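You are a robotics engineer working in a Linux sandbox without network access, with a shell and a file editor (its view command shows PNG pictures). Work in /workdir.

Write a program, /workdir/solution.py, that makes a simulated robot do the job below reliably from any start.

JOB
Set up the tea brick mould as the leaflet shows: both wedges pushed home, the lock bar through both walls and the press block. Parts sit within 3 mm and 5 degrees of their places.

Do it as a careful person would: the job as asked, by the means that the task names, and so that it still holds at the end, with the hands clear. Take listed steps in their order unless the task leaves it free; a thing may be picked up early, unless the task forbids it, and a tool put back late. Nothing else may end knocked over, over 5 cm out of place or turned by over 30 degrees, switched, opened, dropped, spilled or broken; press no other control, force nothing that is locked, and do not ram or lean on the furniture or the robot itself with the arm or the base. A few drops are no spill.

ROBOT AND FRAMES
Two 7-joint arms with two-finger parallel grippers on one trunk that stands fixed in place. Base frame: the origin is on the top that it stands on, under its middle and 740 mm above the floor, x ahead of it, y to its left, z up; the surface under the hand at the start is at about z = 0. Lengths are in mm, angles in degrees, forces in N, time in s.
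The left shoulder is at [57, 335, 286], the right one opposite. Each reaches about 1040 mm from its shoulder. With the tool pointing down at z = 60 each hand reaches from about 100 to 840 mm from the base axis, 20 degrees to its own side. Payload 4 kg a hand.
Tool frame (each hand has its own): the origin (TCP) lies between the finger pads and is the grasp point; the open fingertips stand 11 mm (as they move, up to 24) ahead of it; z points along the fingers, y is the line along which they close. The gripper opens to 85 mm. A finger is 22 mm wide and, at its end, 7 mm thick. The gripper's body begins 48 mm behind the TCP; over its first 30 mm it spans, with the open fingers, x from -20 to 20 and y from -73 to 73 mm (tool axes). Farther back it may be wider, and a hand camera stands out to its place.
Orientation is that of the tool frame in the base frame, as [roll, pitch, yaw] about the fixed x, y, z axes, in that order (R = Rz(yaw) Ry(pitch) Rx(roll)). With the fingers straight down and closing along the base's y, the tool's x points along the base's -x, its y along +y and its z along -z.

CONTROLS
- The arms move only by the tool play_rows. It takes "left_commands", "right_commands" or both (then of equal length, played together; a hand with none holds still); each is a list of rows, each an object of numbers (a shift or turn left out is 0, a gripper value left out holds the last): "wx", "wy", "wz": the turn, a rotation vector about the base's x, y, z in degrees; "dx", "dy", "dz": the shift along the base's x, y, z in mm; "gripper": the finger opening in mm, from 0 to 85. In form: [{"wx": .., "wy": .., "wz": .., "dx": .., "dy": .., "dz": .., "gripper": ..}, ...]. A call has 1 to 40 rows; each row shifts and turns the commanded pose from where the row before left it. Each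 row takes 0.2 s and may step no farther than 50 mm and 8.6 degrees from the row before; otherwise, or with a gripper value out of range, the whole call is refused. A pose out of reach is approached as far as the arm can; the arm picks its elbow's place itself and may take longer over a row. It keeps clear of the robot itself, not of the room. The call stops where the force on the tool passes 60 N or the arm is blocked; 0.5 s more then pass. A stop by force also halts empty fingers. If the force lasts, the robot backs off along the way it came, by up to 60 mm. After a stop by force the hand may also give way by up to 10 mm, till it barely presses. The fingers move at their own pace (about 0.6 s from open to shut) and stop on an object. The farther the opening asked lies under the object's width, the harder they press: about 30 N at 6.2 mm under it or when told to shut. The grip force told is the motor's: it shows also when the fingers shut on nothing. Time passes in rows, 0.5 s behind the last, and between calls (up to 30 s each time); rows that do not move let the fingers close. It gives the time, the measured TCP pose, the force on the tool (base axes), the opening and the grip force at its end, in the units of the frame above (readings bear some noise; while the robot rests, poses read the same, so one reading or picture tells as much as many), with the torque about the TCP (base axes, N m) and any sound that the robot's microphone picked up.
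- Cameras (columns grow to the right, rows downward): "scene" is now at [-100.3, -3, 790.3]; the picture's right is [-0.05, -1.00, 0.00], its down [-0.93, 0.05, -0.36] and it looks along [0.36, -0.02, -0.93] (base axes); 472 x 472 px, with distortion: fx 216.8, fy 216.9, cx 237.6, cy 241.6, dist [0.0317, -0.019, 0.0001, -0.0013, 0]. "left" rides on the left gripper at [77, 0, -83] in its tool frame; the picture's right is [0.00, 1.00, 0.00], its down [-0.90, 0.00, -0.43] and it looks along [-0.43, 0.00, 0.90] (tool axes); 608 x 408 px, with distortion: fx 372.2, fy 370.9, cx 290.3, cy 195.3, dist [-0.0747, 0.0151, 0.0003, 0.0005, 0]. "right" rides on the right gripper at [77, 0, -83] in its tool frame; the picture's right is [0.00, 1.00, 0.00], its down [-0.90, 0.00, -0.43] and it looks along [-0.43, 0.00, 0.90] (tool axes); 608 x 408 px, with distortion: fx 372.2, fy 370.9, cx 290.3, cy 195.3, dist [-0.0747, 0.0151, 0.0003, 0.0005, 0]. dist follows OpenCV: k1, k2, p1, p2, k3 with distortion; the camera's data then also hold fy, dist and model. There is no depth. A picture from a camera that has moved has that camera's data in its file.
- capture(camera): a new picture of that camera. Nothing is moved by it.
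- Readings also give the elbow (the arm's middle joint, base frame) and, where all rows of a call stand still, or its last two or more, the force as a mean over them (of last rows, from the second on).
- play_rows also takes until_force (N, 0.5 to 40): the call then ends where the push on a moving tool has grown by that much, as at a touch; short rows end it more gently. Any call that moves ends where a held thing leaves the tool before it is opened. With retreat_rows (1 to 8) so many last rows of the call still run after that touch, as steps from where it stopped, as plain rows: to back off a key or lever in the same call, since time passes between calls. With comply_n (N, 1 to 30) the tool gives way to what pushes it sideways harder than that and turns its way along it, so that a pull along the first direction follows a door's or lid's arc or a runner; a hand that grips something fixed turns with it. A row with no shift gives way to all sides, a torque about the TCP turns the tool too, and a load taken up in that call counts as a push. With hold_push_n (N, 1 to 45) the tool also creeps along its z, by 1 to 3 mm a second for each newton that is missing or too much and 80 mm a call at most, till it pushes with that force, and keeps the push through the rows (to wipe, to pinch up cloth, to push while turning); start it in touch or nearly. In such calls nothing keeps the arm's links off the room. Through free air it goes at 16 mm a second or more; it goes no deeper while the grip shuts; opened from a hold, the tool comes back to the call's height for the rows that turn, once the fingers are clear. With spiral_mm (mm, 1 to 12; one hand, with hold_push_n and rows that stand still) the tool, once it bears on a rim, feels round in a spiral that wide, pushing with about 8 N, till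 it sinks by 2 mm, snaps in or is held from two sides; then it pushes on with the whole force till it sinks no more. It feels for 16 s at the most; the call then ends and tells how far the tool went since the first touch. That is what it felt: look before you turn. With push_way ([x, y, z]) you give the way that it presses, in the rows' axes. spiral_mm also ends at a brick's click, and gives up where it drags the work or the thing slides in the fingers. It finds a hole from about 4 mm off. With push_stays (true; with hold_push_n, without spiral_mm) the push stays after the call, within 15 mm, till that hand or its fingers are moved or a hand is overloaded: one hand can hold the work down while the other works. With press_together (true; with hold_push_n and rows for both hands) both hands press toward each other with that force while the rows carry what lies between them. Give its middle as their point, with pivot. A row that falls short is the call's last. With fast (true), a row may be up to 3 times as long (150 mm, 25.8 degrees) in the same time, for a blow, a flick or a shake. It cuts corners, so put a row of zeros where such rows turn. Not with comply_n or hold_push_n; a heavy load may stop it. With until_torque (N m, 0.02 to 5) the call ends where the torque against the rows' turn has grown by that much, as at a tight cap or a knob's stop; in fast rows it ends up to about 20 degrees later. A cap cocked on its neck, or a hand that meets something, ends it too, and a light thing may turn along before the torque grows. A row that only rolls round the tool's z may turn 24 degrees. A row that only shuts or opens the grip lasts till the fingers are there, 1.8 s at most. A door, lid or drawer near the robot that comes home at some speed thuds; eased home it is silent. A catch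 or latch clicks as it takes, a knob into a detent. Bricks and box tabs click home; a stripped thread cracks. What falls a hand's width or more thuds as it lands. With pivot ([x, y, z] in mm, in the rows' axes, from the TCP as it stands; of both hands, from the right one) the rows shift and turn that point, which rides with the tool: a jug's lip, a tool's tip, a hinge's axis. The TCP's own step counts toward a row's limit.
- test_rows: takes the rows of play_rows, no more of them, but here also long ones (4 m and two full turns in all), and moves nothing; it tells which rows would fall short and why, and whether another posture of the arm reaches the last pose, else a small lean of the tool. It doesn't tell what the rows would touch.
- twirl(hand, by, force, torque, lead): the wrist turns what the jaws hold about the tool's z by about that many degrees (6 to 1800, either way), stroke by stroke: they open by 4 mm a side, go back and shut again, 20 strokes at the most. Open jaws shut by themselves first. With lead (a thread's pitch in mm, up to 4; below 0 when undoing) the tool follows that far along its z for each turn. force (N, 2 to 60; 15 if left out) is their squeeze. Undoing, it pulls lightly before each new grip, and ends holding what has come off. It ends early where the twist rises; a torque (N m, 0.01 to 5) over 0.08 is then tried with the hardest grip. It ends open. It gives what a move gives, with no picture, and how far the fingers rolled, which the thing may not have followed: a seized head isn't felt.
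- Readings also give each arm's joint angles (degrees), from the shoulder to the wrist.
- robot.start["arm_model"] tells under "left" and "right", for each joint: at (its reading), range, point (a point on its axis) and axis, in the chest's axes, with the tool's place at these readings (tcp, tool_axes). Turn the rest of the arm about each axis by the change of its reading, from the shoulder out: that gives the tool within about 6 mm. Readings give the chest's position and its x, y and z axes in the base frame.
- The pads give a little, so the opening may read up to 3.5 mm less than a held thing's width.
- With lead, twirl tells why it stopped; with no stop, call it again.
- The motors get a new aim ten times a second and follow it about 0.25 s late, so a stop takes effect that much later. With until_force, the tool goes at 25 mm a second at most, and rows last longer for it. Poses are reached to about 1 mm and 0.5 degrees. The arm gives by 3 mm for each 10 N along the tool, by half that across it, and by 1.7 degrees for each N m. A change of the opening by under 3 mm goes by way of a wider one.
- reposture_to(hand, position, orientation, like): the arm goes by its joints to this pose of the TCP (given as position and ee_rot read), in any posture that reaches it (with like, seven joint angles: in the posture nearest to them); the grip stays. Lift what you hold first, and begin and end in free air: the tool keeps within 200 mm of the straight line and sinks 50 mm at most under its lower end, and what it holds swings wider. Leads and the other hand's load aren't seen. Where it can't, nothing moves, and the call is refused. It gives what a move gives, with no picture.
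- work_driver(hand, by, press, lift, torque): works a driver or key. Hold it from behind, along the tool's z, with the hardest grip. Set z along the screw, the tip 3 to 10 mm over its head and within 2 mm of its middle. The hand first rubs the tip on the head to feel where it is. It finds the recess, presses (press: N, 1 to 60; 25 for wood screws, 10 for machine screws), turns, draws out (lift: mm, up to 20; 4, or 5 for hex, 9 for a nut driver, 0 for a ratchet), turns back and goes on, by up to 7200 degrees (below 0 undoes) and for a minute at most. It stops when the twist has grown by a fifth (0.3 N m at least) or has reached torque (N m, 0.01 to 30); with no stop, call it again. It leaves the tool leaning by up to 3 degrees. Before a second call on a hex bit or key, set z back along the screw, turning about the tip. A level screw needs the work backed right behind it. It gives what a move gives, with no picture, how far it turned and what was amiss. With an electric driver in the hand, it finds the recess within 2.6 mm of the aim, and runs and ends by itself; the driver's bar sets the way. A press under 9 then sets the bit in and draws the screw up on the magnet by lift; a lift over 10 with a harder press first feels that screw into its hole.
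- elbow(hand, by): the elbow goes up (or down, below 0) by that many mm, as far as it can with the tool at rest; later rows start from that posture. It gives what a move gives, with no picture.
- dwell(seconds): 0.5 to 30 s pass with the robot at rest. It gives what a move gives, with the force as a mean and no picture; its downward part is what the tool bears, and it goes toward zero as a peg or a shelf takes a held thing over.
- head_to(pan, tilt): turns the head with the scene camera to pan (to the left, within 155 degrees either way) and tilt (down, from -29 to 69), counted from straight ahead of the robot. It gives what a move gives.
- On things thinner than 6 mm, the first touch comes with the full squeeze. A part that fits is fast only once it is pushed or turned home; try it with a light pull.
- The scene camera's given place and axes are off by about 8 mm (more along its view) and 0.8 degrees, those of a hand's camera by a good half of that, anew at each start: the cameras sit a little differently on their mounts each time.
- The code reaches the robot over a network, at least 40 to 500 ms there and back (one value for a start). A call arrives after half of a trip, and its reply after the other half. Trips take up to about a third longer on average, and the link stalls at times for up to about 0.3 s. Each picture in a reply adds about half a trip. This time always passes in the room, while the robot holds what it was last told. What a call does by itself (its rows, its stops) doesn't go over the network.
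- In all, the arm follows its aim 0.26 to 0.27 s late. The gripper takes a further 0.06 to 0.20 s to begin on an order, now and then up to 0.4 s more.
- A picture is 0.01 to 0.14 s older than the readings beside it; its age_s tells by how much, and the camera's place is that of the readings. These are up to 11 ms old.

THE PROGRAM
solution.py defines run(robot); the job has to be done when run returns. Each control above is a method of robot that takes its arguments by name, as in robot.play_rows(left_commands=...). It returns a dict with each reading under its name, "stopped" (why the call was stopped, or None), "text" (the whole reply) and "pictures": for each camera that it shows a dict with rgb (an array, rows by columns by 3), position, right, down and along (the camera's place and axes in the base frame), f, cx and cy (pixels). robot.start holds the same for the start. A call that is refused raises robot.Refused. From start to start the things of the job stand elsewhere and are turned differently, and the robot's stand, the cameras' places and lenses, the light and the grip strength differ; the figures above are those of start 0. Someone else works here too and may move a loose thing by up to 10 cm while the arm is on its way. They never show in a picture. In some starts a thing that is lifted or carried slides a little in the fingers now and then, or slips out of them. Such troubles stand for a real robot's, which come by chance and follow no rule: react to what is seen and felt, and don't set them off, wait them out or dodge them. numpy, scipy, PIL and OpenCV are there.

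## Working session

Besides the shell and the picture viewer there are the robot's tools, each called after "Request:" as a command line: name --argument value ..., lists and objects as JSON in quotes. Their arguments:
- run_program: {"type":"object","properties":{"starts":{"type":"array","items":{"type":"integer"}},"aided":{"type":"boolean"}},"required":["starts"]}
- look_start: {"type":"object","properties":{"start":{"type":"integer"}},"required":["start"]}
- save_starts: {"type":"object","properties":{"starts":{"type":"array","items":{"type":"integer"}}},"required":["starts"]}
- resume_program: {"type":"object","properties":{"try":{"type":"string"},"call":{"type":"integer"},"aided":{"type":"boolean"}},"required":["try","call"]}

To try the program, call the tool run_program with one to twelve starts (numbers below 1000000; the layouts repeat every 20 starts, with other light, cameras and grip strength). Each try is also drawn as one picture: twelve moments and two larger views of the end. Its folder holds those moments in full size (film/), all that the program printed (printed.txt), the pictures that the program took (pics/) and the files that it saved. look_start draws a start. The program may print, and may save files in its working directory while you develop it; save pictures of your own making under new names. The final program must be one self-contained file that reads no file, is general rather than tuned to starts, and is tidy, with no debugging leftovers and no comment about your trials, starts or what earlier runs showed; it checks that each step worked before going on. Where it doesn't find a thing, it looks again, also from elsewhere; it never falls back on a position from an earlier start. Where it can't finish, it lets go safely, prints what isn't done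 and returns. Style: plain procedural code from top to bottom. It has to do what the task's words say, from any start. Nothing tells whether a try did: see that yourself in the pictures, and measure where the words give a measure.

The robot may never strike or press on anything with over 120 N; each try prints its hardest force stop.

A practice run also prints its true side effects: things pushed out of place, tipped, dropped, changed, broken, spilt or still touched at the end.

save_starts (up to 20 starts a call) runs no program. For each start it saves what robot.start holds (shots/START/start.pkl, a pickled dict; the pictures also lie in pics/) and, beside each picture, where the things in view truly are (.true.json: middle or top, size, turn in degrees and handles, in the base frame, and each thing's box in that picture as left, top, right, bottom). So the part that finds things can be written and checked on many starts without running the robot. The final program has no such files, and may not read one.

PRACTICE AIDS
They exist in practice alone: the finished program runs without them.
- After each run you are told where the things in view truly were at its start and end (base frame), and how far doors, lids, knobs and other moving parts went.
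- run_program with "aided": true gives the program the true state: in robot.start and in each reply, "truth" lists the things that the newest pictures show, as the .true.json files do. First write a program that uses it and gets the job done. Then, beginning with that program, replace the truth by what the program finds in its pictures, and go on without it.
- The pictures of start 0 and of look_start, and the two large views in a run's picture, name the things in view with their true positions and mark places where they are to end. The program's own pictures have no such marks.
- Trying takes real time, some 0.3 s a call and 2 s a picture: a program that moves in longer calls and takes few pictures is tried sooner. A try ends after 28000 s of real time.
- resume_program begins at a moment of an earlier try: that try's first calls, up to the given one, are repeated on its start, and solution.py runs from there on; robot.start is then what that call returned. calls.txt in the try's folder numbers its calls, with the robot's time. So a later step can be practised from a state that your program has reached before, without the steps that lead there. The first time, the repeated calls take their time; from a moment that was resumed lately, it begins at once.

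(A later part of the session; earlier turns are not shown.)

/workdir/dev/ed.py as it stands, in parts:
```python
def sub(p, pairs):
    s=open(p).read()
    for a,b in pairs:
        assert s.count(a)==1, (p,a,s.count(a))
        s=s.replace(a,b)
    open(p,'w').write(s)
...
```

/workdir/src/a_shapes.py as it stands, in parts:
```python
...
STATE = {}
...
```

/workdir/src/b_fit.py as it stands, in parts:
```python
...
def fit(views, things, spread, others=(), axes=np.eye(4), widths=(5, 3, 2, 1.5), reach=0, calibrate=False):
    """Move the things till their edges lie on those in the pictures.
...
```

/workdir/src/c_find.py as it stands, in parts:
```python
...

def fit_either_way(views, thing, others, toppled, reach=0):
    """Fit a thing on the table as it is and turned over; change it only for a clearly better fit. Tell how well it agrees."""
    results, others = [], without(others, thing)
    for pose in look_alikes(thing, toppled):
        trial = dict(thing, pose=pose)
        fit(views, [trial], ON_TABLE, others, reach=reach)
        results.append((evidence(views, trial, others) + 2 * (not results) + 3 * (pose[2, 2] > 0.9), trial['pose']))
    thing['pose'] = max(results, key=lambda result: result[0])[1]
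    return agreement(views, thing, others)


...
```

```bash
cd /workdir && cat src/e_survey.py src/f_plan.py
```

```text
# ---------------------------------------------------------------- looking around

WANTED = {'bed': 1, 'press block': 1, 'long wall': 2, 'plate': 1, 'short wall': 2, 'wedge': 2, 'lock bar': 1}
ORDER = ('plate', 'long wall', 'long wall', 'short wall', 'short wall', 'wedge', 'wedge', 'press block', 'lock bar')
IN_SEAT = (0.5, 0.5, 0.1, 0.3, 0.1, 0.4)
SURVEYS = ([(330, 450), (330, 150)], [(450, 120), (450, 400), (280, 680)], [(230, 30), (380, 580), (400, 280)])


def the_bed():
    return STATE['things'][0]


def seated(kind):
    return [part for part in the_bed()['parts'] if part['kind'] == kind]


def overhead_pose(x, y):
    """The tool pose from which the hand's camera looks almost straight down from high above that spot."""
    return frame(x, y, 520, pitch=-20) @ DOWN @ frame(*-NOMINAL_MOUNT[:3, 3])


def survey(spots):
    views = []
    for hand in HANDS:
        if abs(tool_of(HANDS[hand == 'left'])[1, 3]) < 400:
            make_way_for(hand)
        for x, y in spots:
            travel(hand, overhead_pose(x, y * SIDE[hand]), 85)
            views.append(look(hand))
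    return views


def viewpoints(hand, target, count):
    """Up to `count` reachable tool poses that see the target from close by and from different sides."""
    around = obstacles(hand)
    options = []
    for distance, pitch, yaw in itertools.product((240, 320, 420), (0, -20, 15, -40), range(0, 360, 15)):
        camera = frame(*target, yaw, pitch) @ DOWN @ moved(NOMINAL_MOUNT, -NOMINAL_MOUNT[:3, 3]) @ frame(z=-distance)
        pose = camera @ inv(NOMINAL_MOUNT)
        if leeway(hand, pose) > 4 and clearance(pose, 85, around) > 25:
            options.append((distance / 4 + abs(pitch), yaw, pose))
    chosen = []
    while options and len(chosen) < count:
        chosen.append(min(options, key=lambda option: option[0] - min([abs(wrap(option[1] - other[1])) for other in chosen] + [120])))
        options = [option for option in options if abs(wrap(option[1] - chosen[-1][1])) > 25]
    return sorted((pose for _, _, pose in chosen), key=lambda pose: joints_for(hand, pose)[6])


def calibrate(bed, views):
    """Find how the hand cameras sit on their mounts, by looking at the bed from several sides."""
    fit(views, [bed], ON_TABLE, reach=14, calibrate=True)
    close = []
    for hand in HANDS[::-1]:
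        make_way_for(hand)
        for pose in viewpoints(hand, centre_of(bed), 4):
            travel(hand, pose, 85)
            close.append(look(hand))
            fit(views + close, [bed], ON_TABLE, reach=30, calibrate=True)
    if min((agreement([view], bed) for view in close), default=0) < 0.5:
        raise Setback('the pictures of the bed do not agree')
    return close


def find_missing(views, toppled):
    """Add the things that these pictures show to the known ones; tell whether all are known now."""
    for kind, count in WANTED.items():
        missing = count - sum(thing['kind'] == kind for thing in STATE['things'])
        if missing:
            STATE['things'] += find(views, kind, missing, STATE['things'], kind in toppled)
    return len(STATE['things']) == sum(WANTED.values())


def find_parts(views):
    """Find all loose parts, taking more pictures while some are missing."""
    for spots in SURVEYS[1:]:
        if find_missing(views, STATE['dropped']):
            return
        views += survey(spots)
    find_missing(views, STATE['dropped'])
    find_missing(views, WANTED)


def first_look():
    """Find the bed, calibrate the hand cameras on it, and find the parts."""
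    STATE.update(things=[], mount={hand: NOMINAL_MOUNT for hand in HANDS})
    views, beds = [], []
    for spots in SURVEYS:
        if not beds:
            views += survey(spots)
            map_table(views)
            beds = [bed for view in views for bed in find([view], 'bed', 1, [], least=0.45)]
    if not beds:
        raise Setback('the bed is not to be seen')
    STATE['things'] = [dict(max(beds, key=lambda bed: bed['score']), parts=[])]
    close = calibrate(the_bed(), views)
    find_parts(views)
    fit(views + close, STATE['things'], ON_TABLE, widths=(3, 2, 1.5), calibrate=True)
    map_table(views)
    STATE['calibrated'] = True


def find_mould(views):
    """Find the bed again, with the parts that sit in it; tell whether it is there."""
    bed, results = the_bed(), []
    rough = [pose for view in views for _, pose in guesses(view, 'bed', SHAPES['bed']['rests'], [])]
    last = bed['pose']
    for pose in [last, *rough, *(pose @ frame(yaw=180) for pose in rough)]:
        put(bed, pose)
        fit(views, [bed], ON_TABLE, bed['parts'], reach=8)
        mould = [bed, *bed['parts']]
        score = np.mean([agreement(views, thing, mould) for thing in mould]) * min(1, agreement(views, bed, mould) / 0.55)
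        results.append((score - norm(difference(last, bed['pose'])[1]) / 3000, bed['pose']))
    score, pose = max(results, key=lambda result: result[0])
    put(bed, pose if score > 0.4 else last)
    return score > 0.4


def check_seat(views, part):
    """Measure a part that should be in its seat, or the bar along its holes; tell how well the pictures bear that out."""
    slides = part['kind'] == 'lock bar'
    fit(views, [part], (5, 0.5, 0.1, 0.1, 0.1, 0.4) if slides else IN_SEAT, STATE['things'], axes=part['pose'], widths=(4, 2, 1.5))
    return agreement(views, part, STATE['things']) * min(1, own_colour(views, part, STATE['things']) / 0.3)


def find_in_seat(views, kind):
    """Add the part that is next in turn to the mould, if it has come to rest in its seat after all."""
    outs = range(-64, 65, 4) if kind == 'lock bar' else (0,)
    trials = [dict(kind=kind, seat=goal['seat'], pose=goal['pose'] @ frame(out)) for goal in seats_for(kind)[:4] for out in outs]
    scores = [check_seat(views, trial) for trial in trials]
    if max(scores) > 0.6:
        part = trials[np.argmax(scores)]
        the_bed()['parts'].append(part)
        STATE['things'].append(part)


def look_again():
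    """After a setback nothing is taken for granted: find the mould and all loose parts afresh."""
    views = survey(SURVEYS[0])
    for spots in SURVEYS[1:]:
        if find_mould(views):
            break
        views += survey(spots)
    STATE['things'] = [the_bed(), *the_bed()['parts']]
    if not find_missing(views, STATE['dropped']):
        for kind in ORDER[len(the_bed()['parts']):][:1]:
            find_in_seat(views, kind)
        find_parts(views)
    map_table(views)


# ---------------------------------------------------------------- choosing a grip

# Ways to hold each kind of part: the axis along which the fingers close, its width there, and spots for the fingertips.
HOLDS = {'plate': [(1, 52.4, [(x, 0, 7) for x in (0, -20, 20)]), (2, 10.6, [(x, 0, 5.3) for x in (-10, 10)])],
         'long wall': [(1, 14.8, [(x, 0, 54) for x in (0, -24, 24)]), (2, 71.8, [(x, 0, 35.9) for x in (-24, 24)])],
         'short wall': [(1, 11.9, [(x, 0, 25) for x in (0, -8, 8)]), (0, 62.6, [(0, 0, 22)])],
         'wedge': [(0, 39.8, [(0, y, 30) for y in (4, 6, 8, 11, 14)] + [(0, -1, 24)]), (1, 15.8, [(0, 0, 28)]),
                   (2, 37.8, [(0, -2.5, 18.9)])],
         'press block': [(1, 13.7, [(x, 0, 48) for x in (0, -20, 20)]), (2, 61.8, [(x, 0, 30.9) for x in (-20, 20)])],
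         'lock bar': [(1, 9.9, [(x, 0, 5) for x in (-20, 20)])]}
# Where each kind of part sits on the bed, on one side or at one end; the other is half a turn away.
SEATS = {'plate': frame(z=15.4), 'long wall': frame(0, 34.5, 10.3), 'short wall': frame(48.2, 0, 18.2, 90),
         'wedge': frame(0, 50.4, 18.2), 'press block': frame(z=40.6), 'lock bar': frame(z=61.8, yaw=90)}
LEANS = sorted({*range(-70, 71, 10), -25, 25})
HOVER = 78
# Where the hand has no room to go lower, it lets a wedge go this far over its seat, with the thin end in the pocket.
WEDGE_SHORT = 14
# How far out of its seat the bar is when it comes down beside the mould, and when the hand takes its second grip.
BAR_START, BAR_REGRIP = 116, 38


def seats_for(kind):
    """The goals on the bed that a part of this kind may still go to. The bar may slide in from either side."""
    seats = [frame(yaw=turn) @ SEATS[kind] for turn in (0, 180)]
    if kind == 'short wall':
        seats += [seat @ frame(yaw=180) for seat in seats]
    taken = [part['seat'][:2, 3] for part in seated(kind)]
    sides = (1, -1) if kind == 'lock bar' else (0,)
    shorts = (0, WEDGE_SHORT) if kind == 'wedge' else (0,)
    return [dict(seat=seat, pose=the_bed()['pose'] @ seat @ frame(y=short / 12), side=side, short=short, cost=short / 3)
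            for seat, side, short in itertools.product(seats, sides, shorts)
            if all(norm(seat[:2, 3] - place) > 5 for place in taken)]


def free_places(thing):
    """Goals on bare spots of the mat where a part can be set down, to be gripped afresh."""
    spots = FLOOR_PLAN[::3, ::3][STATE['bare'][::3, ::3]][:, :2]
    around = obstacles('left', thing)
    room = KDTree(around[around[:, 2] < 140, :2]).query(spots)[0]
    others = [centre_of(other)[:2] for other in STATE['things']]
    spots, room = (values[KDTree(others).query(spots)[0] < 150] for values in (spots, room))
    reach = norm(SHAPES[thing['kind']]['corners'][:, :2], axis=1).max()
    goals = []
    for ideal in ((380, 0), (400, 300), (400, -300)):
        costs = norm(spots - ideal, axis=1) / 100 + np.maximum(0, 110 - room) / 15 + 100 * (room < reach + 12)
        if costs.min() < 100:
            goals += [dict(pose=frame(*spots[costs.argmin()], 0, yaw) @ rest, cost=costs.min() / 3, dead_end=0)
                      for rest, yaw in itertools.product(SHAPES[thing['kind']]['rests'], range(0, 360, 30))]
    return goals


def turns_needed(kind, pose):
    """How many quarter turns in the hand it takes to stand a resting part upright."""
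    up = pose[2, :3]
    if up[2] > 0.9:
        return 0
    return 1 if abs(up[2]) < 0.5 and any(axis < 2 and abs(up[axis]) < 0.5 for axis, _, _ in HOLDS[kind]) else 2


def grips(kind, pose):
    """Tool poses, in the frame of a resting part, that come at it from above; the part's width there; their costs."""
    found = []
    for axis, width, spots in HOLDS[kind]:
        closing, downward = np.eye(3)[axis], -pose[2, :3]
        if abs(downward @ closing) > 0.5:
            continue
        downward = unit(downward - closing * (downward @ closing))
        for spot, sign, lean in itertools.product(spots, (1, -1), LEANS):
            grip = frame(*spot)
            grip[:3, :3] = np.transpose([np.cross(sign * closing, downward), sign * closing, downward])
            grip = grip @ frame(pitch=lean)
            lever = norm(np.cross(spot - SHAPES[kind]['centre'], downward))
            for depth in (10, 6, 3, 0):
                tool = backed(grip, finger_reach(width) - depth)
                area = inside(kind, apply(tool, pad_points(width))).sum()
                if area > 60:
                    found.append((tool, width, lever / 15 - depth / 8 + 100 / area))
    return map(np.array, zip(*found))


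def way_in(kind, goal, grip):
    """Poses that the tool goes through as it brings a part to a goal, from the outside in."""
    if goal.get('side'):
        poses = [goal['pose'] @ frame(goal['side'] * out) @ grip for out in (BAR_START, 2 * BAR_REGRIP, BAR_REGRIP)]
        return [raised(poses[0], 45), *poses]
    top = 80 if 'seat' not in goal else {'plate': 65, 'long wall': 80, 'press block': 55}.get(kind, 78)
    return [raised(goal['pose'] @ grip, rise) for rise in np.maximum((top, 25, 10, 0), goal.get('short', 0))]


def taking_pose(pose, plan):
    """Where the tool takes the part: at the grip, but rolled about the fingertips if there is little room."""
    reach = finger_reach(plan['width'])
    return pose @ plan['grip'] @ frame(z=reach, roll=plan['roll']) @ frame(z=-reach)


def can_take(thing, pose, plan, around):
    """Whether the open hand gets to that grip, and closes, without touching anything else."""
    own = np.insert(apply(pose, SHAPES[thing['kind']]['surface']), 3, 0, axis=1)
    tool, width = taking_pose(pose, plan), plan['width']
    return (clearance(tool, width, around) > 0 and clearance(pose @ plan['grip'], width + 4, own) > 0
            and all(clearance(backed(tool, distance), width + 16, around) > 0 for distance in (0.7, 25, 50, HOVER))
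            and clearance(raised(tool, 45), width, around) > 0 and leeway(plan['hand'], tool) > 0)


def plans(thing, pose, goals, rolls):
    """For each goal that a part at this pose can be brought to in one grip, the best plan; the best first."""
    kind = thing['kind']
    all_grips, widths, grip_costs = grips(kind, pose)
    options = []
    for hand in HANDS:
        tools = pose @ all_grips
        slack = np.min([leeway(hand, poses) for poses in (tools, backed(tools, HOVER), raised(tools, 45))], axis=0)
        misses = sum((norm((tools - failed) * (60, 60, 60, 1), axis=(1, 2)) < 22 for failed in STATE['failed'][hand]), 0)
        for number, goal in enumerate(goals):
            way = way_in(kind, goal, all_grips)
            least = np.min([slack, leeway(hand, way[0]), leeway(hand, way[-1])], axis=0)
            lean = np.degrees(np.arccos(np.clip(-np.maximum(tools[:, 2, 2], way[-1][:, 2, 2]), -1, 1)))
            costs = goal['cost'] + grip_costs + 2 * misses + lean / 10 + np.maximum(0, 20 - least) / 5
            options += [(costs[index], hand, index, number) for index in np.flatnonzero((least > 0) & (lean < 72))]
    around = {hand: obstacles(hand, thing) for hand in HANDS}
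    takes, reached = {}, set()
    for cost, hand, index, number in sorted(options):
        if (hand, index) not in takes:
            tries = [dict(thing=thing, hand=hand, grip=all_grips[index], width=widths[index], roll=roll) for roll in rolls]
            takes[hand, index] = next((plan for plan in tries if can_take(thing, pose, plan, around[hand])), None)
        plan, goal = takes[hand, index], goals[number]
        if plan and number not in reached and all(
                clearance(tool, plan['width'] + 7, around[hand]) > 0 for tool in way_in(kind, goal, plan['grip'])[::-1]):
            reached.add(number)
            yield dict(plan, goal=goal, cost=cost)


def first_carry(thing, pose, carries, places, rolls=(0,)):
    """The plan for the first of so many carries that take a part from this pose to a seat; None if there is none."""
    kind = thing['kind']
    if turns_needed(kind, pose) >= carries:
        return None
    if carries == 1:
        return next(plans(thing, pose, seats_for(kind), rolls), None)
    goals = [goal for goal in places if max(turns_needed(kind, goal['pose']), goal['dead_end']) < carries - 1]
    for plan in plans(thing, pose, goals, rolls):
        if first_carry(thing, plan['goal']['pose'], carries - 1, places):
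            return plan
        plan['goal']['dead_end'] = carries - 1
    return None


def next_carry(kind):
    """The best plan for any loose part of this kind: straight to its seat if it can be, else by way of the table."""
    choices = [(thing, free_places(thing)) for thing in STATE['things'] if thing['kind'] == kind and is_loose(thing)]
    if not choices:
        raise Setback(f'no loose {kind} is to be seen')
    for carries, rolls in itertools.product((1, 2, 3, 4), ((0,), (5, -5, 10, -10))):
        found = [plan for thing, places in choices if (plan := first_carry(thing, thing['pose'], carries, places, rolls))]
        if found:
            return min(found, key=lambda plan: plan['cost'])
    raise Setback(f'no grip brings the {kind} to its seat')
```

```bash
cd /workdir && cat src/g_steps.py
```

```text
# ---------------------------------------------------------------- picking and seating

# How far a held part may be off if it has kept its place in the fingers, if it has slid down, and if it was pushed about.
HELD_FAST, SLID, PUSHED = (0.2, 0.3, 0.1, 0.1, 0.1, 0.4), (0.2, 0.3, 4, 0.2, 4, 0.4), (4, 0.3, 4, 0.2, 8, 0.4)
# Heights over the seat at which a part first meets a narrow gap, the highest first.
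ENTRIES = {'plate': (2.7,), 'long wall': (7.8,), 'short wall': (64,), 'wedge': (20,), 'press block': (41.5, 13.5)}
# Where to try next, in mm across the way in, when a part does not enter.
SEARCH = [(0, 0), (0, 0), (0.8, 0), (-0.8, 0), (0, 0.8), (0, -0.8), (0, 0), (0.9, 0.9), (-0.9, -0.9), (0.9, -0.9), (-0.9, 0.9),
          (1.6, 0), (-1.6, 0), (0, 1.6), (0, -1.6)]
BAR_SEARCH = [(0, 0), (0, 3), (0, -3), (0, 6), (3, 0), (-3, 0), (0, -6), (0, 9)]


def close_on(hand, kind, width):
    set_fingers(hand, 0)
    if not -4.5 < reading(hand, 'opening') - width < 1.5:
        raise Setback(f'the fingers did not close on the {kind}')


def let_go(hand):
    set_fingers(hand, STATE['load'].pop(hand)['width'] + 7)


def rise(hand, height):
    line_to(hand, raised(tool_of(hand), height), 5, until_force=12)


def come_down(hand, tool, kind):
    """Bring the open fingers from over a part down round it."""
    for distance in (HOVER - 15, 4, 0):
        if line_to(hand, backed(tool, distance), 5, until_force=6) and distance:
            raise Setback(f'the fingers met something on their way to the {kind}')


def pick(plan):
    """Take the part and lift it. Returns False, with the hand still open, if it lies otherwise than was planned for."""
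    hand, thing, width = plan['hand'], plan['thing'], plan['width']
    planned = thing['pose']
    make_way_for(hand)
    travel(hand, backed(taking_pose(planned, plan), HOVER), min(width + 16, 85))
    if fit_either_way([look(hand)], thing, STATE['things'], thing['kind'] in STATE['dropped'], 24) < 0.5:
        raise Setback(f"the {thing['kind']} is not where it was")
    if max(map(norm, difference(planned, thing['pose']))) > 5:
        return False
    tool = taking_pose(thing['pose'], plan)
    come_down(hand, tool, thing['kind'])
    close_on(hand, thing['kind'], width)
    shift, turn = difference(np.eye(4), inv(tool) @ tool_of(hand))
    in_hand = inv(plan['grip'] @ frame(shift[0], 0, shift[2], pitch=turn[1]))
    STATE['load'][hand] = dict(thing=thing, width=width, in_hand=in_hand, gripped=in_hand, origin=thing['pose'])
    rise(hand, 45)
    return True


def check_load(hand, view):
    """Measure how the part sits in the fingers; tell how well the picture bears that out.

    The part is taken to sit as it was gripped unless another pose fits the picture clearly better.
    """
    load, tool, results = STATE['load'][hand], view['tool'], []
    others = without(STATE['things'], load['thing'])
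    level = frame(yaw=np.degrees(np.arctan2(-tool[0, 1], tool[1, 1])))
    for start, spread, reach, handicap in (('gripped', HELD_FAST, 0, 0), ('in_hand', HELD_FAST, 0, 0.04),
                                           ('in_hand', SLID, 16, 0.08), ('in_hand', PUSHED, 24, 0.2)):
        trial = dict(load['thing'], pose=tool @ load[start])
        fit([view], [trial], spread, others, axes=level, reach=reach)
        score = agreement([view], trial, others)
        results.append((score - handicap, score, trial['pose']))
    _, score, load['thing']['pose'] = max(results, key=lambda result: result[0])
    load['in_hand'] = inv(tool) @ load['thing']['pose']
    return score


def check_mould(view):
    """Measure where the bed and the parts in it are; tell how well the picture bears that out."""
    bed = the_bed()
    fit([view], [bed], (3, 3, 0.02, 0.01, 0.01, 2), STATE['things'], widths=(4, 2, 1.5))
    if agreement([view], bed, STATE['things']) < 0.6:
        fit([view], [bed], ON_TABLE, STATE['things'], reach=30)
    fit([view], bed['parts'], IN_SEAT, STATE['things'], axes=bed['pose'], widths=(3, 2, 1.5))
    return agreement([view], bed, STATE['things'])


def on_bed(thing, point):
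    return apply(inv(the_bed()['pose']) @ thing['pose'], np.array(point, float))


def aim(kind, seat):
    """The seat, in the base frame, adjusted to where the parts around it really are."""
    seat = seat.copy()
    walls = sorted(seated('long wall'), key=lambda wall: on_bed(wall, (0, 0, 0))[1])
    if kind == 'short wall':
        near, far = (max((on_bed(wall, (x, -2.5, 72)) for x in (-48.2, 48.2)), key=lambda end: end[0] * seat[0, 3]) for wall in walls)
        seat = moved(seat, 0, (0, 0, np.degrees(np.arctan2(near[0] - far[0], far[1] - near[1]))))
        seat[:2, 3] = (near + far)[:2] / 2
    elif kind == 'wedge':
        face = on_bed(walls[int(seat[1, 3] > 0)], (0, 7.4, 35))[1]
        seat[1, 3] = face + np.sign(face) * 8.5
    elif kind == 'press block':
        seat[0, 3] = np.mean([on_bed(wall, (0, 0, 36))[0] for wall in seated('short wall')])
        seat[1, 3] = np.mean([on_bed(wall, (0, 0, 72))[1] for wall in walls])
    elif kind == 'lock bar':
        near, far = (on_bed(wall, (0, 0, 57.15)) for wall in walls)
        seat = moved(seat, 0, (0, 0, np.degrees(np.arctan2(near[0] - far[0], far[1] - near[1]))))
        seat[0, 3] = (near + far)[0] / 2
    return the_bed()['pose'] @ seat


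def take_aim(hand, seat):
    """Look at the mould and the held part; give the tool pose that has the part in its seat."""
    view, load = look(hand), STATE['load'][hand]
    if check_load(hand, view) < 0.4:
        raise Setback(f"the {load['thing']['kind']} has shifted in the fingers")
    if check_mould(view) < 0.5:
        raise Setback('the bed is not where it was')
    return aim(load['thing']['kind'], seat) @ inv(load['in_hand'])


def height_over(hand, pose):
    return tool_of(hand)[2, 3] - pose[2, 3]


def lower_into_seat(hand, kind, goal):
    """Bring the held part down through each narrow gap, feeling its way; tell whether it is surely all the way down."""
    home = take_aim(hand, goal['seat'])
    outward = goal['pose'][:3, 1] * (kind == 'wedge')
    line_to(hand, moved(raised(home, height_over(hand, home) - 3), 2.5 * outward), 4, until_force=5)
    for entry in ENTRIES[kind]:
        line_to(hand, moved(raised(home, entry + 4), 2.5 * outward), 4, until_force=5)
        for offset in SEARCH:
            home = moved(take_aim(hand, goal['seat']), the_bed()['pose'][:3, :2] @ offset + 1.2 * outward)
            line_to(hand, raised(home, entry + 2), 1, until_force=4)
            line_to(hand, raised(home, entry - 5), 1, until_force=4)
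            if height_over(hand, home) < max(entry - 2.5, 1.3):
                break
            rise(hand, 4)
        else:
            raise Setback(f'the {kind} does not go in')
    if goal['short']:
        return False
    home = moved(home, -1.2 * outward)
    if height_over(hand, home) > 5:
        line_to(hand, raised(home, 3), 4, until_force=8)
    line_to(hand, raised(home, -5), 1, until_force=6)
    if height_over(hand, home) > 8:
        raise Setback(f'the {kind} does not come down to its seat')
    return height_over(hand, home) < 1.5


def push_home(hand, part, force):
    """Press on top of a part with the shut fingertips, and feel that it has gone all the way down."""
    seat, around = aim(part['kind'], part['seat']), obstacles(hand, part)
    length, width, top = SHAPES[part['kind']]['corners'].max(0)
    tool = inv(seat) @ tool_of(hand)
    tool[1:3, 3] = -finger_reach(0) * tool[1:3, 2]
    tool[0, 3] = np.clip(tool[0, 3], -20, 20) - finger_reach(0) * tool[0, 2]
    for offset in range(18):
        pads = apply(tool, pad_points(0)) + (0, offset, 0)
        over = (abs(pads[:, :2]) < (length, width)).all(1)
        home = seat @ moved(tool, (0, offset, top + 0.5 - pads[over, 2].min(initial=20)))
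        if clearance(raised(home, -1), 0, around) > 0.3:
            break
    line_to(hand, raised(home, height_over(hand, home)))
    set_fingers(hand, 0)
    line_to(hand, raised(home, WEDGE_SHORT + 4), 5, until_force=5)
    line_to(hand, raised(home, -14), 2, until_force=force)
    line_to(hand, raised(home, 4), 3)
    line_to(hand, raised(home, -4), 1, until_force=4)
    if abs(height_over(hand, home)) > 2.5:
        raise Setback(f"the {part['kind']} does not go home")
    rise(hand, 60)


def thread_bar(hand, goal):
    """Slide the held bar through the near wall and the block, the hand giving way to the holes."""
    home = take_aim(hand, goal['seat'])
    outward = aim('lock bar', goal['seat'])[:3, 0] * goal['side']
    across = np.transpose([np.cross(outward, (0, 0, 1)), (0, 0, 1)])
    for offset in BAR_SEARCH:
        line_to(hand, moved(home, BAR_START * outward + across @ offset), 4, until_force=5)
        line_to(hand, moved(home, BAR_REGRIP * outward + across @ offset), 3, until_force=6, comply_n=1)
        out = difference(home, tool_of(hand))[0] @ outward
        if out < BAR_REGRIP + 6:
            return
        line_to(hand, moved(tool_of(hand), (BAR_START - out) * outward), 4, comply_n=1)
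    raise Setback('the lock bar does not go in')


def centre_bar(plan):
    """Take the threaded bar by its end and push it on, till it stands out equally from both walls."""
    hand, goal, bar = plan['hand'], plan['goal'], seated('lock bar')[0]
    make_way_for(hand)
    for _ in range(5):
        seat = aim('lock bar', goal['seat'])
        home = seat @ frame(goal['side'] * BAR_REGRIP) @ plan['grip']
        rest = seat[:3, 0] * (seat[:3, 0] @ difference(seat, bar['pose'])[0])
        travel(hand, backed(moved(home, rest), HOVER), plan['width'] + 8)
        view = look(hand)
        if check_mould(view) < 0.4 or check_seat([view], bar) < 0.45:
            raise Setback('the lock bar is not to be seen in the mould')
        seat = aim('lock bar', goal['seat'])
        home = seat @ frame(goal['side'] * BAR_REGRIP) @ plan['grip']
        rest = seat[:3, 0] * (seat[:3, 0] @ difference(seat, bar['pose'])[0])
        if norm(rest) < 1.5:
            return
        come_down(hand, moved(home, rest), 'lock bar')
        close_on(hand, 'lock bar', plan['width'])
        start = tool_of(hand)
        line_to(hand, moved(start, -rest), 3, until_force=8, comply_n=1)
        bar['pose'] = moved(bar['pose'], seat[:3, 0] * (seat[:3, 0] @ difference(start, tool_of(hand))[0]))
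        set_fingers(hand, plan['width'] + 8)
        line_to(hand, backed(tool_of(hand), HOVER), 5, until_force=12)
    raise Setback('the lock bar does not go through')


def set_down(hand, pose):
    """Stand the held part on the table at that pose, and leave it there."""
    load = STATE['load'][hand]
    travel(hand, raised(pose, 80) @ inv(load['in_hand']))
    check_load(hand, look(hand))
    tool = pose @ inv(load['in_hand'])
    if not line_to(hand, raised(tool, 5), 5, until_force=4):
        line_to(hand, raised(tool, -6), 1, until_force=3)
    let_go(hand)
    load['thing']['pose'] = pose
    rise(hand, 70)


def carry(plan):
    """Take the part just picked to its goal. Tell whether it is seated now."""
    hand, thing, goal, kind = plan['hand'], plan['thing'], plan['goal'], plan['thing']['kind']
    if 'seat' not in goal:
        set_down(hand, goal['pose'])
        return False
    travel(hand, way_in(kind, goal, plan['grip'])[0])
    down = thread_bar(hand, goal) if kind == 'lock bar' else lower_into_seat(hand, kind, goal)
    let_go(hand)
    rise(hand, 60)
    thing['seat'] = goal['seat']
    if kind != 'lock bar':
        thing['pose'] = aim(kind, goal['seat'])
        if kind == 'wedge' or not down:
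            push_home(hand, thing, 28 if kind == 'wedge' else 10)
        view = look(hand)
        if check_mould(view) < 0.4 or (kind != 'wedge' and check_seat([view], thing) < 0.45):
            raise Setback(f'the {kind} is not to be seen in its seat')
    the_bed()['parts'].append(thing)
    return True


def seat_part(kind):
    for _ in range(10):
        plan = STATE['plan'] = next_carry(kind)
        failed = STATE['failed'][plan['hand']]
        failed.append(plan['thing']['pose'] @ plan['grip'])
        done = pick(plan) and carry(plan)
        failed.pop()
        if done:
            return
    raise Setback(f'the {kind} does not get to its seat')


# ---------------------------------------------------------------- the job

MOST_ATTEMPTS = 4


def start_high():
    for hand in HANDS:
        line_to(hand, raised(tool_of(hand), 400 - tool_of(hand)[2, 3]), 40)
    for hand in HANDS:
        swing_to(hand, overhead_pose(330, 450 * SIDE[hand]))


def free_hands():
    """Put back whatever a hand still holds, and lift both hands clear."""
    for hand in HANDS:
        load = STATE['load'].get(hand)
        if load:
            STATE['dropped'].add(load['thing']['kind'])
            rise(hand, max(0, 100 - load['thing']['pose'][2, 3]))
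            set_down(hand, load['origin'])
        elif tool_of(hand)[2, 3] < 150 or reading(hand, 'opening') < 5:
            set_fingers(hand, reading(hand, 'opening') + 7)
            rise(hand, 70)


def lower_loads():
    """Lower whatever could not be put back till it rests on something, and let go of it there."""
    for hand in list(STATE['load']):
        line_to(hand, raised(tool_of(hand), -tool_of(hand)[2, 3]), 5, until_force=4)
        let_go(hand)
        rise(hand, 70)


def park_hands():
    for hand in HANDS:
        make_way_for(hand)


def parts_done():
    return len(the_bed()['parts']) if STATE['things'] else 0


def build_mould():
    free_hands()
    if STATE['calibrated']:
        look_again()
    else:
        first_look()
    for kind in ORDER[parts_done():]:
        seat_part(kind)
    centre_bar(STATE['plan'])


def worked(step):
    try:
        step()
    except Setback as setback:
        print('Setback:', setback)
        return False
    return True


def fresh_state(robot):
    return dict(robot=robot, reply=robot.start, things=[], load={}, leaflets=np.zeros((0, 3)), calibrated=False,
                dropped=set(), failed={hand: [] for hand in HANDS}, aim={hand: np.eye(4) for hand in HANDS})


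def run(robot):
    build_shapes()
    STATE.update(fresh_state(robot))
    worked(start_high)
    setbacks = []
    while not worked(build_mould):
        setbacks.append(parts_done())
        if setbacks.count(parts_done()) == MOST_ATTEMPTS:
            print('Not done:', ', '.join(ORDER[parts_done():]) or 'centring the lock bar')
            break
    else:
        print('The mould is set up.')
    for step in (free_hands, lower_loads, park_hands):
        worked(step)
```

```bash
cd /workdir && cat build.py lg.sh && cat dev/debug.py && cat dev/data.py && cat dev/t3.py && cat dev/mkresume.py && cat dev/x_bar.py && ls dev runs
```

```text
import glob,sys
s=''.join(open(f).read() for f in sorted(glob.glob('/workdir/src/*.py')))
for extra in sys.argv[1:]: s+=open(f'/workdir/dev/{extra}.py').read()
open('/workdir/solution.py','w').write(s); compile(s,'solution.py','exec'); print(len(s.splitlines()),'lines')
#!/bin/bash
# usage: lg.sh run from to [pattern]
grep -v "^ *File\|^    " runs/$1/log.txt | sed -E 's/ +/ /g; s/\[ /[/g; s/ \]/]/g; s/\{\} //; s/\{.until_force.: ([0-9]+)\}/uf\1/; s/line_to/L/; s/!! play_rows/!!/; s/-0\. /0 /g; s/\. / /g' | awk -v a=$2 -v b=$3 '{n=substr($1,2)+0; if (n>=a && n<=b) print}' | grep -E "${4:-.}" | cut -c1-${W:-200}


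# ======== development only ========
import warnings; warnings.simplefilter('ignore')
import pickle, time, traceback, copy, functools
np.set_printoptions(precision=1, suppress=True, linewidth=300)
_LOG = open('log.txt', 'w'); _VIEWS = []; _N = [0]
def log(*a): print(f"[{_N[0]} {STATE['reply']['time']:.0f}s]", *a, file=_LOG, flush=True)
def _six(T): return np.r_[T[:3, 3], Rotation.from_matrix(T[:3, :3]).as_euler('xyz', degrees=True)]
def _state(): return copy.deepcopy({k: v for k, v in STATE.items() if k not in ('robot', 'reply', 'truth')})
class _Robot:
    def __init__(self, robot): self.r = robot; self.start = robot.start; self.Refused = robot.Refused
    def __getattr__(self, name):
        def f(**kw):
            try: out = getattr(self.r, name)(**kw)
            except self.Refused as e:
                _N[0] += 1; log('   !! REFUSED', name, kw if name != 'play_rows' else '', e); raise
            _N[0] += 1
            if name == 'capture':
                _VIEWS.append(dict(n=_N[0], pic=out['pictures'][kw['camera']], hand=kw['camera'], tool=tool_of(kw['camera']), opening=reading(kw['camera'], 'opening'), truth=out.get('truth')))
                STATE['truth'] = out.get('truth')
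            elif name != 'test_rows':
                h = kw.get('hand') or ('left' if 'left_commands' in kw else 'right')
                extra = [l for l in out['text'].split('\n') if l.strip() and not l.startswith(('left_', 'right_', 'time', 'chest', 'head', 'truth', 'left joints', 'right joints', 'stopped in row'))]
                st = out['stopped']
                if st and 'the force on the tool changed' in st: st = 'touch'
                if st or extra: log('   !!', name, st, out[h + '_wrist_force'], extra)
            return out
        return f
def _trace(name, show):
    fn = globals()[name]
    def g(*a, **k):
        try: r = fn(*a, **k)
        except Setback as e:
            log(name, 'SETBACK', e); raise
        s = show(r, *a, **k)
        if s: log(name, s)
        return r
    globals()[name] = g
def _snap():
    if _VIEWS: _VIEWS[-1].update(things=[dict(kind=t['kind'], pose=t['pose'].copy(), placed=not is_loose(t)) for t in STATE['things']], mount=dict(STATE['mount']))
    return ''
def _err(h, pose): return np.concatenate(difference(pose, tool_of(h)))
def _onbed(t): return _six(inv(t['seat']) @ inv(the_bed()['pose']) @ t['pose'])
def _list(): return '\n' + '\n'.join(f"      {t['kind']} {_six(t['pose'])} {t['score']:.2f}" for t in STATE['things'] if 'seat' not in t)
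_trace('line_to', lambda r, h, pose, *a, **k: f"{a} {k} err {_err(h, pose)} F {reading(h, 'wrist_force')} op {reading(h, 'opening')}")
_trace('travel', lambda r, h, pose, *a, **k: f"{h} {_six(pose)} dq {np.abs(np.array(reading(h, 'joint angles')) - joints_for(h, pose)).max():.0f}")
_trace('set_fingers', lambda r, h, o: f"{o:.1f} -> {reading(h, 'opening')} grip {reading(h, 'grip_force')} F {reading(h, 'wrist_force')}")
_trace('check_load', lambda r, h, *a: f"{r:.2f} in_hand {_six(STATE['load'][h]['in_hand'])}" + _snap())
_trace('check_mould', lambda r, *a: f"{r:.2f} bed {_six(the_bed()['pose'])[[0, 1, 5]]} " + ' '.join(f"{t['kind'][:2]}{_onbed(t)}" for t in the_bed()['parts'][-2:]) + _snap())
_trace('check_seat', lambda r, v, t: len(v) == 1 and f"{t['kind']} {r:.2f} colour {own_colour(v, t, STATE['things']):.2f} {_onbed(t)}" + _snap())
_trace('find_in_seat', lambda r, v, k: f"{k} parts {parts_done()}")
_trace('centre_bar', lambda r, p: 'done')
_trace('first_look', lambda r: _list() + str([np.concatenate(difference(NOMINAL_MOUNT, STATE['mount'][h])) for h in HANDS]) + _snap())
_trace('look_again', lambda r: _list() + _snap())
_trace('find_mould', lambda r, v: f"{r} {_six(the_bed()['pose'])}")
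def _planned(p, kind):
    _STATES[_N[0]] = _state()
    return f"==== {kind} {p['hand']} grip {_six(p['grip'])} roll {p['roll']} cost {p['cost']:.1f} " + (f"seat {p['goal']['short']}" if 'seat' in p['goal'] else f"stage {_six(p['goal']['pose'])}")
_STATES = {}
_trace('next_carry', _planned)
_trace('pick', lambda r, p: f"{r}")
_trace('carry', lambda r, p: f"{r}")
_trace('fit_either_way', lambda r, v, t, o, tp, reach=0: reach and f"{t['kind']} {r:.2f} {_six(t['pose'])}" + _snap())
_run = run
def run(robot):
    t0 = time.time()
    try: _run(_Robot(robot))
    except Exception:
        traceback.print_exc(file=_LOG); print('CRASH', traceback.format_exc()[-300:])
    log('real time', time.time() - t0, 'cpu', time.process_time()); _LOG.close()
    pickle.dump(dict(views=_VIEWS, states=_STATES, state=_state()), open('views.pkl', 'wb'))
import glob,pickle,sys,time
import numpy as np
np.set_printoptions(precision=2,suppress=True,linewidth=170)
for f in sorted(glob.glob('/workdir/src/*.py')): exec(compile(open(f).read(),f,'exec'))
build_shapes(); STATE.update(failed={h:[] for h in HANDS},dropped=set(),load={})
NAMES={'iron mould bed':('bed',0),'brass pattern plate':('plate',0),'long mould wall':('long wall',0),'short mould wall':('short wall',90),'dark wedge':('wedge',0),'press block':('press block',0),'steel lock bar':('lock bar',90)}
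def true_things(truth):
    return [dict(kind=NAMES[t['name']][0],pose=frame(t['centre'][0],t['centre'][1],TABLE,t['yaw']+NAMES[t['name']][1])) for t in truth if t['name'] in NAMES]
def old_view(s):
    T=np.eye(4); T[:3,3],T[:3,:3]=s['pose']
    v=make_view(s['pic'],s['hand'],T,s['opening']); v['rgb']=s['pic']['rgb']; return v
def survey_data(n):
    d=pickle.load(open(sorted(glob.glob(f'/workdir/runs/0[01][089]_start{n}/shots.pkl'))[0],'rb'))
    import json
    t=json.load(open(f'/workdir/shots/{n}/pics/000_scene.true.json'))['things']
    STATE['mount']={h:NOMINAL_MOUNT.copy() for h in HANDS}
    return [old_view(s) for s in d['shots']],true_things(t),t
def draw(view,things,k=2,flip=True):
    im=cv2.resize(np.clip(view['image'],0,255).astype(np.uint8)[:,:,::-1],None,fx=k,fy=k,interpolation=cv2.INTER_CUBIC)
    for t in things:
        w,px,ac=visible_edges(view,t,things)
        for q in px: cv2.circle(im,tuple(np.round((q*k+(k-1)/2)*16).astype(int)),12,(0,0,255),-1,cv2.LINE_AA,4)
    return im[::-1,::-1] if flip else im
def yaw_of(T): return np.degrees(np.arctan2(T[1,0],T[0,0]))
exec(open('/workdir/dev/data.py').read())
import cv2
cv2.setNumThreads(1)
ims=[]
for n in map(int,sys.argv[1:]):
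    views,things,t=survey_data(n)
    STATE['mount']=pickle.load(open('dev/survey_fit.pkl','rb'))[n][0]
    t0=time.time(); known=[]; line=''
    for kind,c in [('bed',1),('press block',1),('long wall',2),('plate',1),('short wall',2),('wedge',2),('lock bar',1)]:
        f=find(views,kind,c+1,known); known+=f[:c]
        for x in f:
            g=min((y for y in things if y['kind']==kind),key=lambda y:norm(y['pose'][:2,3]-x['pose'][:2,3]))
            e=norm(g['pose'][:2,3]-x['pose'][:2,3]); a=wrap(yaw_of(x['pose'])-yaw_of(g['pose']))
            if kind not in('wedge','long wall'): a=wrap(2*a)/2
            line+=f" {kind[:2]} {x['score']:.2f}"+(f"(e{e:.0f} a{a:.0f})" if e>8 or abs(a)>3 else '')
        if len(f)<c: line+=' MISSING '+kind
    map_table(views)
    L=STATE['leaflets']; L=L[L[:,2]<1]
    print(n,round(time.time()-t0),line,flush=True)
    im=np.dstack([STATE['bare']*200]*3).astype(np.uint8)
    for q in L: im[int((q[0]+100)/5),int((q[1]+1000)/5)]=(0,0,255)
    for x in t:
        if 'leaflet' in x['name']:
            T=frame(*x['centre'][:2],0,x['yaw'])
            for q in apply(T,np.array([[-210,-96,0],[210,-96,0]])): cv2.circle(im,(int((q[1]+1000)/5),int((q[0]+100)/5)),2,(0,255,0),-1)
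    cv2.imwrite(f'pics/map{n}.png',im[::-1,::-1])
# usage: mkresume.py RUN CALL BODYFILE  -> solution.py that restores STATE as at that call and runs body()
import sys,pickle,base64,zlib,subprocess
D=pickle.load(open(f'/workdir/runs/{sys.argv[1]}/views.pkl','rb')); st=D['states'][int(sys.argv[2])]
blob=base64.b64encode(zlib.compress(pickle.dumps(st))).decode()
open('/workdir/dev/_resume.py','w').write(f'''

import base64, zlib
def _run(robot):
    build_shapes()
    STATE.update(fresh_state(robot))
    STATE.update(pickle.loads(zlib.decompress(base64.b64decode("{blob}"))))
    _N[0] = {sys.argv[2]}
    body()
'''+open(sys.argv[3]).read())
subprocess.run(['python','/workdir/build.py','debug','_resume'])
def body():
    while True:
        try:
            plan = next_carry('lock bar'); hand, goal = plan['hand'], plan['goal']
            if not pick(plan): continue
            load = STATE['load'][hand]
            travel(hand, way_in('lock bar', goal, inv(load['in_hand']))[0])
            break
        except Setback:
            free_hands(); look_again()
    home = take_aim(hand, goal['seat'])
    outward = aim('lock bar', goal['seat'])[:3, 0] * goal['side']
    across = np.transpose([np.cross(outward, (0, 0, 1)), (0, 0, 1)])
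    line_to(hand, moved(home, BAR_START * outward), 4, until_force=5)
    for off, opt in [(o, dict(comply_n=1)) for o in ((0, -0.6), (0, 3), (0, -3.5), (0, 5), (0, -5.5), (3.5, -0.6), (-5, -0.6), (-2.5, -3))]:
        log('######', off, opt)
        h = moved(take_aim(hand, goal['seat']), across @ off)
        line_to(hand, moved(h, (BAR_START - 2) * outward), 4, until_force=5)
        line_to(hand, moved(h, BAR_REGRIP * outward), 3, until_force=6, **opt)
        r = command('dwell', seconds=1.0); log('mean force', _err(hand, moved(h, BAR_REGRIP * outward)), r[hand + '_wrist_force'], r[hand + '_moment'])
        look(hand); log('truth', [(t['centre'], t['yaw'], t['tilt']) for t in STATE['truth'] if 'bar' in t['name'] or 'bed' in t['name']])
        out = difference(home, tool_of(hand))[0] @ outward
        line_to(hand, moved(tool_of(hand), (BAR_START - out) * outward), 5)
dev:
_resume.py
col.pkl
data.py
debug.py
ed.py
g1.py
geo.py
handlook.py
kin.py
lib0.py
m1.pkl
m2.pkl
m2.py
measure.py
mkresume.py
pull.py
sheet.py
show.py
slips.py
sol_020.py
src_v1
src_v2
survey_fit.pkl
t1.py
t2.py
t3.py
t4.py
t5.py
t6.py
t7.py
w1.py
w2.py
x_bar.py

runs:
002_start1
003_start1
004_start1
005_start1
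006_start1
007_start1
008_start0
008_start2
008_start3
009_start1
009_start10
009_start11
009_start4
009_start5
009_start6
009_start7
009_start8
009_start9
010_start12
010_start13
010_start14
010_start15
010_start16
010_start17
010_start18
010_start19
011_start9
012_start9
013_start9
014_start9
015_start9
016_start1
016_start7
016_start9
017_start9
018_start9
019_start9
020_start20
020_start21
020_start22
020_start23
020_start24
020_start25
020_start26
020_start27
020_start28
020_start30
020_start31
020_start32
```

```bash
cd /workdir && export OMP_NUM_THREADS=1 OPENBLAS_NUM_THREADS=1 && (python dev/t3.py 0 1 2 3 4 5 6 7 8 9 > /tmp/t3a.txt 2>&1 & python dev/t3.py 10 11 12 13 14 15 16 17 18 19 > /tmp/t3b.txt 2>&1; wait; cat /tmp/t3a.txt /tmp/t3b.txt)
```

```text
0 11  be 0.89 pr 0.80 lo 0.84 lo 0.82 pl 0.88 sh 0.93 sh 0.84 we 0.89 we 0.86 lo 0.82
1 11  be 0.80 pr 0.89 lo 0.83 lo 0.76 pl 0.87 sh 0.89 sh 0.89 we 0.87 we 0.87 lo 0.74
2 13  be 0.78 pr 0.81 lo 0.85 lo 0.82 pl 0.78 sh 0.87 sh 0.84 we 0.90 we 0.86 lo 0.69
3 8  be 0.86 pr 0.87 lo 0.86(e1 a-180) lo 0.86 MISSING plate sh 0.89 sh 0.88 we 0.89 we 0.89 lo 0.87
4 11  be 0.83 pr 0.81 lo 0.85 lo 0.84 pl 0.89 sh 0.90 sh 0.86 we 0.89 we 0.86 lo 0.86
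5 11  be 0.81 pr 0.84 lo 0.81 lo 0.81 pl 0.90 sh 0.92 sh 0.87 we 0.90 we 0.83 lo 0.79
6 12  be 0.78 pr 0.88 lo 0.83 lo 0.81 pl 0.81 sh 0.91 sh 0.85 we 0.93 we 0.82 lo 0.79
7 12  be 0.83 pr 0.86 lo 0.91 lo 0.88 pl 0.81 sh 0.89 sh 0.83 we 0.92 we 0.89 lo 0.87
8 12  be 0.83 pr 0.83 lo 0.82 lo 0.78 pl 0.88 sh 0.90 sh 0.89 we 0.87 we 0.86 lo 0.78
9 14  be 0.84 pr 0.86 lo 0.85 lo 0.84 pl 0.91 sh 0.91 sh 0.89 we 0.91 we 0.91 lo 0.94
10 12  be 0.82 pr 0.88 lo 0.89 lo 0.68 pl 0.80 sh 0.89 sh 0.86 we 0.86 we 0.85 lo 0.87
11 12  be 0.82 pr 0.84 lo 0.79(e1 a-180) lo 0.79 pl 0.76 sh 0.90 sh 0.88 we 0.87 we 0.81 lo 0.74
12 16  be 0.79 pr 0.84 lo 0.87 lo 0.81 pl 0.88 sh 0.91 sh 0.89 we 0.88 we 0.86 lo 0.90
13 11  be 0.80 pr 0.76 lo 0.84 lo 0.79 pl 0.75 sh 0.90 sh 0.81 we 0.81 we 0.74 lo 0.72
14 13  be 0.82 pr 0.89 lo 0.85 lo 0.84 pl 0.87 sh 0.87 sh 0.78 we 0.94 we 0.84 lo 0.85
15 17  be 0.80 pr 0.82 lo 0.87 lo 0.82 pl 0.87 sh 0.90 sh 0.84 we 0.89 we 0.82 lo 0.89
16 16  be 0.82 pr 0.80 lo 0.84 lo 0.82 pl 0.90 sh 0.89 sh 0.88 we 0.92 we 0.91 lo 0.86
17 15  be 0.86 pr 0.87 lo 0.86 lo 0.83 pl 0.89 sh 0.94 sh 0.87 we 0.86 we 0.82 lo 0.89
18 16  be 0.84 pr 0.79 lo 0.84 lo 0.84 pl 0.83 sh 0.95 sh 0.87 we 0.86 we 0.84 lo 0.93
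19 10  be 0.79 pr 0.79 lo 0.86 lo 0.82 pl 0.88 sh 0.87 sh 0.76 we 0.87 MISSING wedge lo 0.90
```

```bash
cd /workdir && cat dev/ed.py && python - <<'E'
exec(open('/workdir/dev/ed.py').read())
sub('/workdir/src/c_find.py',[
('''def fit_either_way(views, thing, others, toppled, reach=0):
    """Fit a thing on the table as it is and turned over; change it only for a clearly better fit. Tell how well it agrees."""''',
'''def fit_either_way(views, thing, others, toppled, reach=0, loyalty=0):
    """Fit a thing on the table as it is and turned over; `loyalty` favours it as it is. Tell how well it agrees."""'''),
('+ 2 * (not results) +','+ loyalty * (not results) +')])
sub('/workdir/src/g_steps.py',[("thing['kind'] in STATE['dropped'], 24) < 0.5","thing['kind'] in STATE['dropped'], 24, 3) < 0.5")])
sub('/workdir/dev/debug.py',[("lambda r, v, t, o, tp, reach=0: reach","lambda r, v, t, o, tp, reach=0, loyalty=0: reach")])
E
python build.py debug
```

```text
def sub(p, pairs):
    s=open(p).read()
    for a,b in pairs:
        assert s.count(a)==1, (p,a,s.count(a))
        s=s.replace(a,b)
    open(p,'w').write(s)
def between(p,a,b,new):
    s=open(p).read(); i=s.index(a); j=s.index(b,i) if b else len(s)
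    open(p,'w').write(s[:i]+new+s[j:])
1552 lines
```

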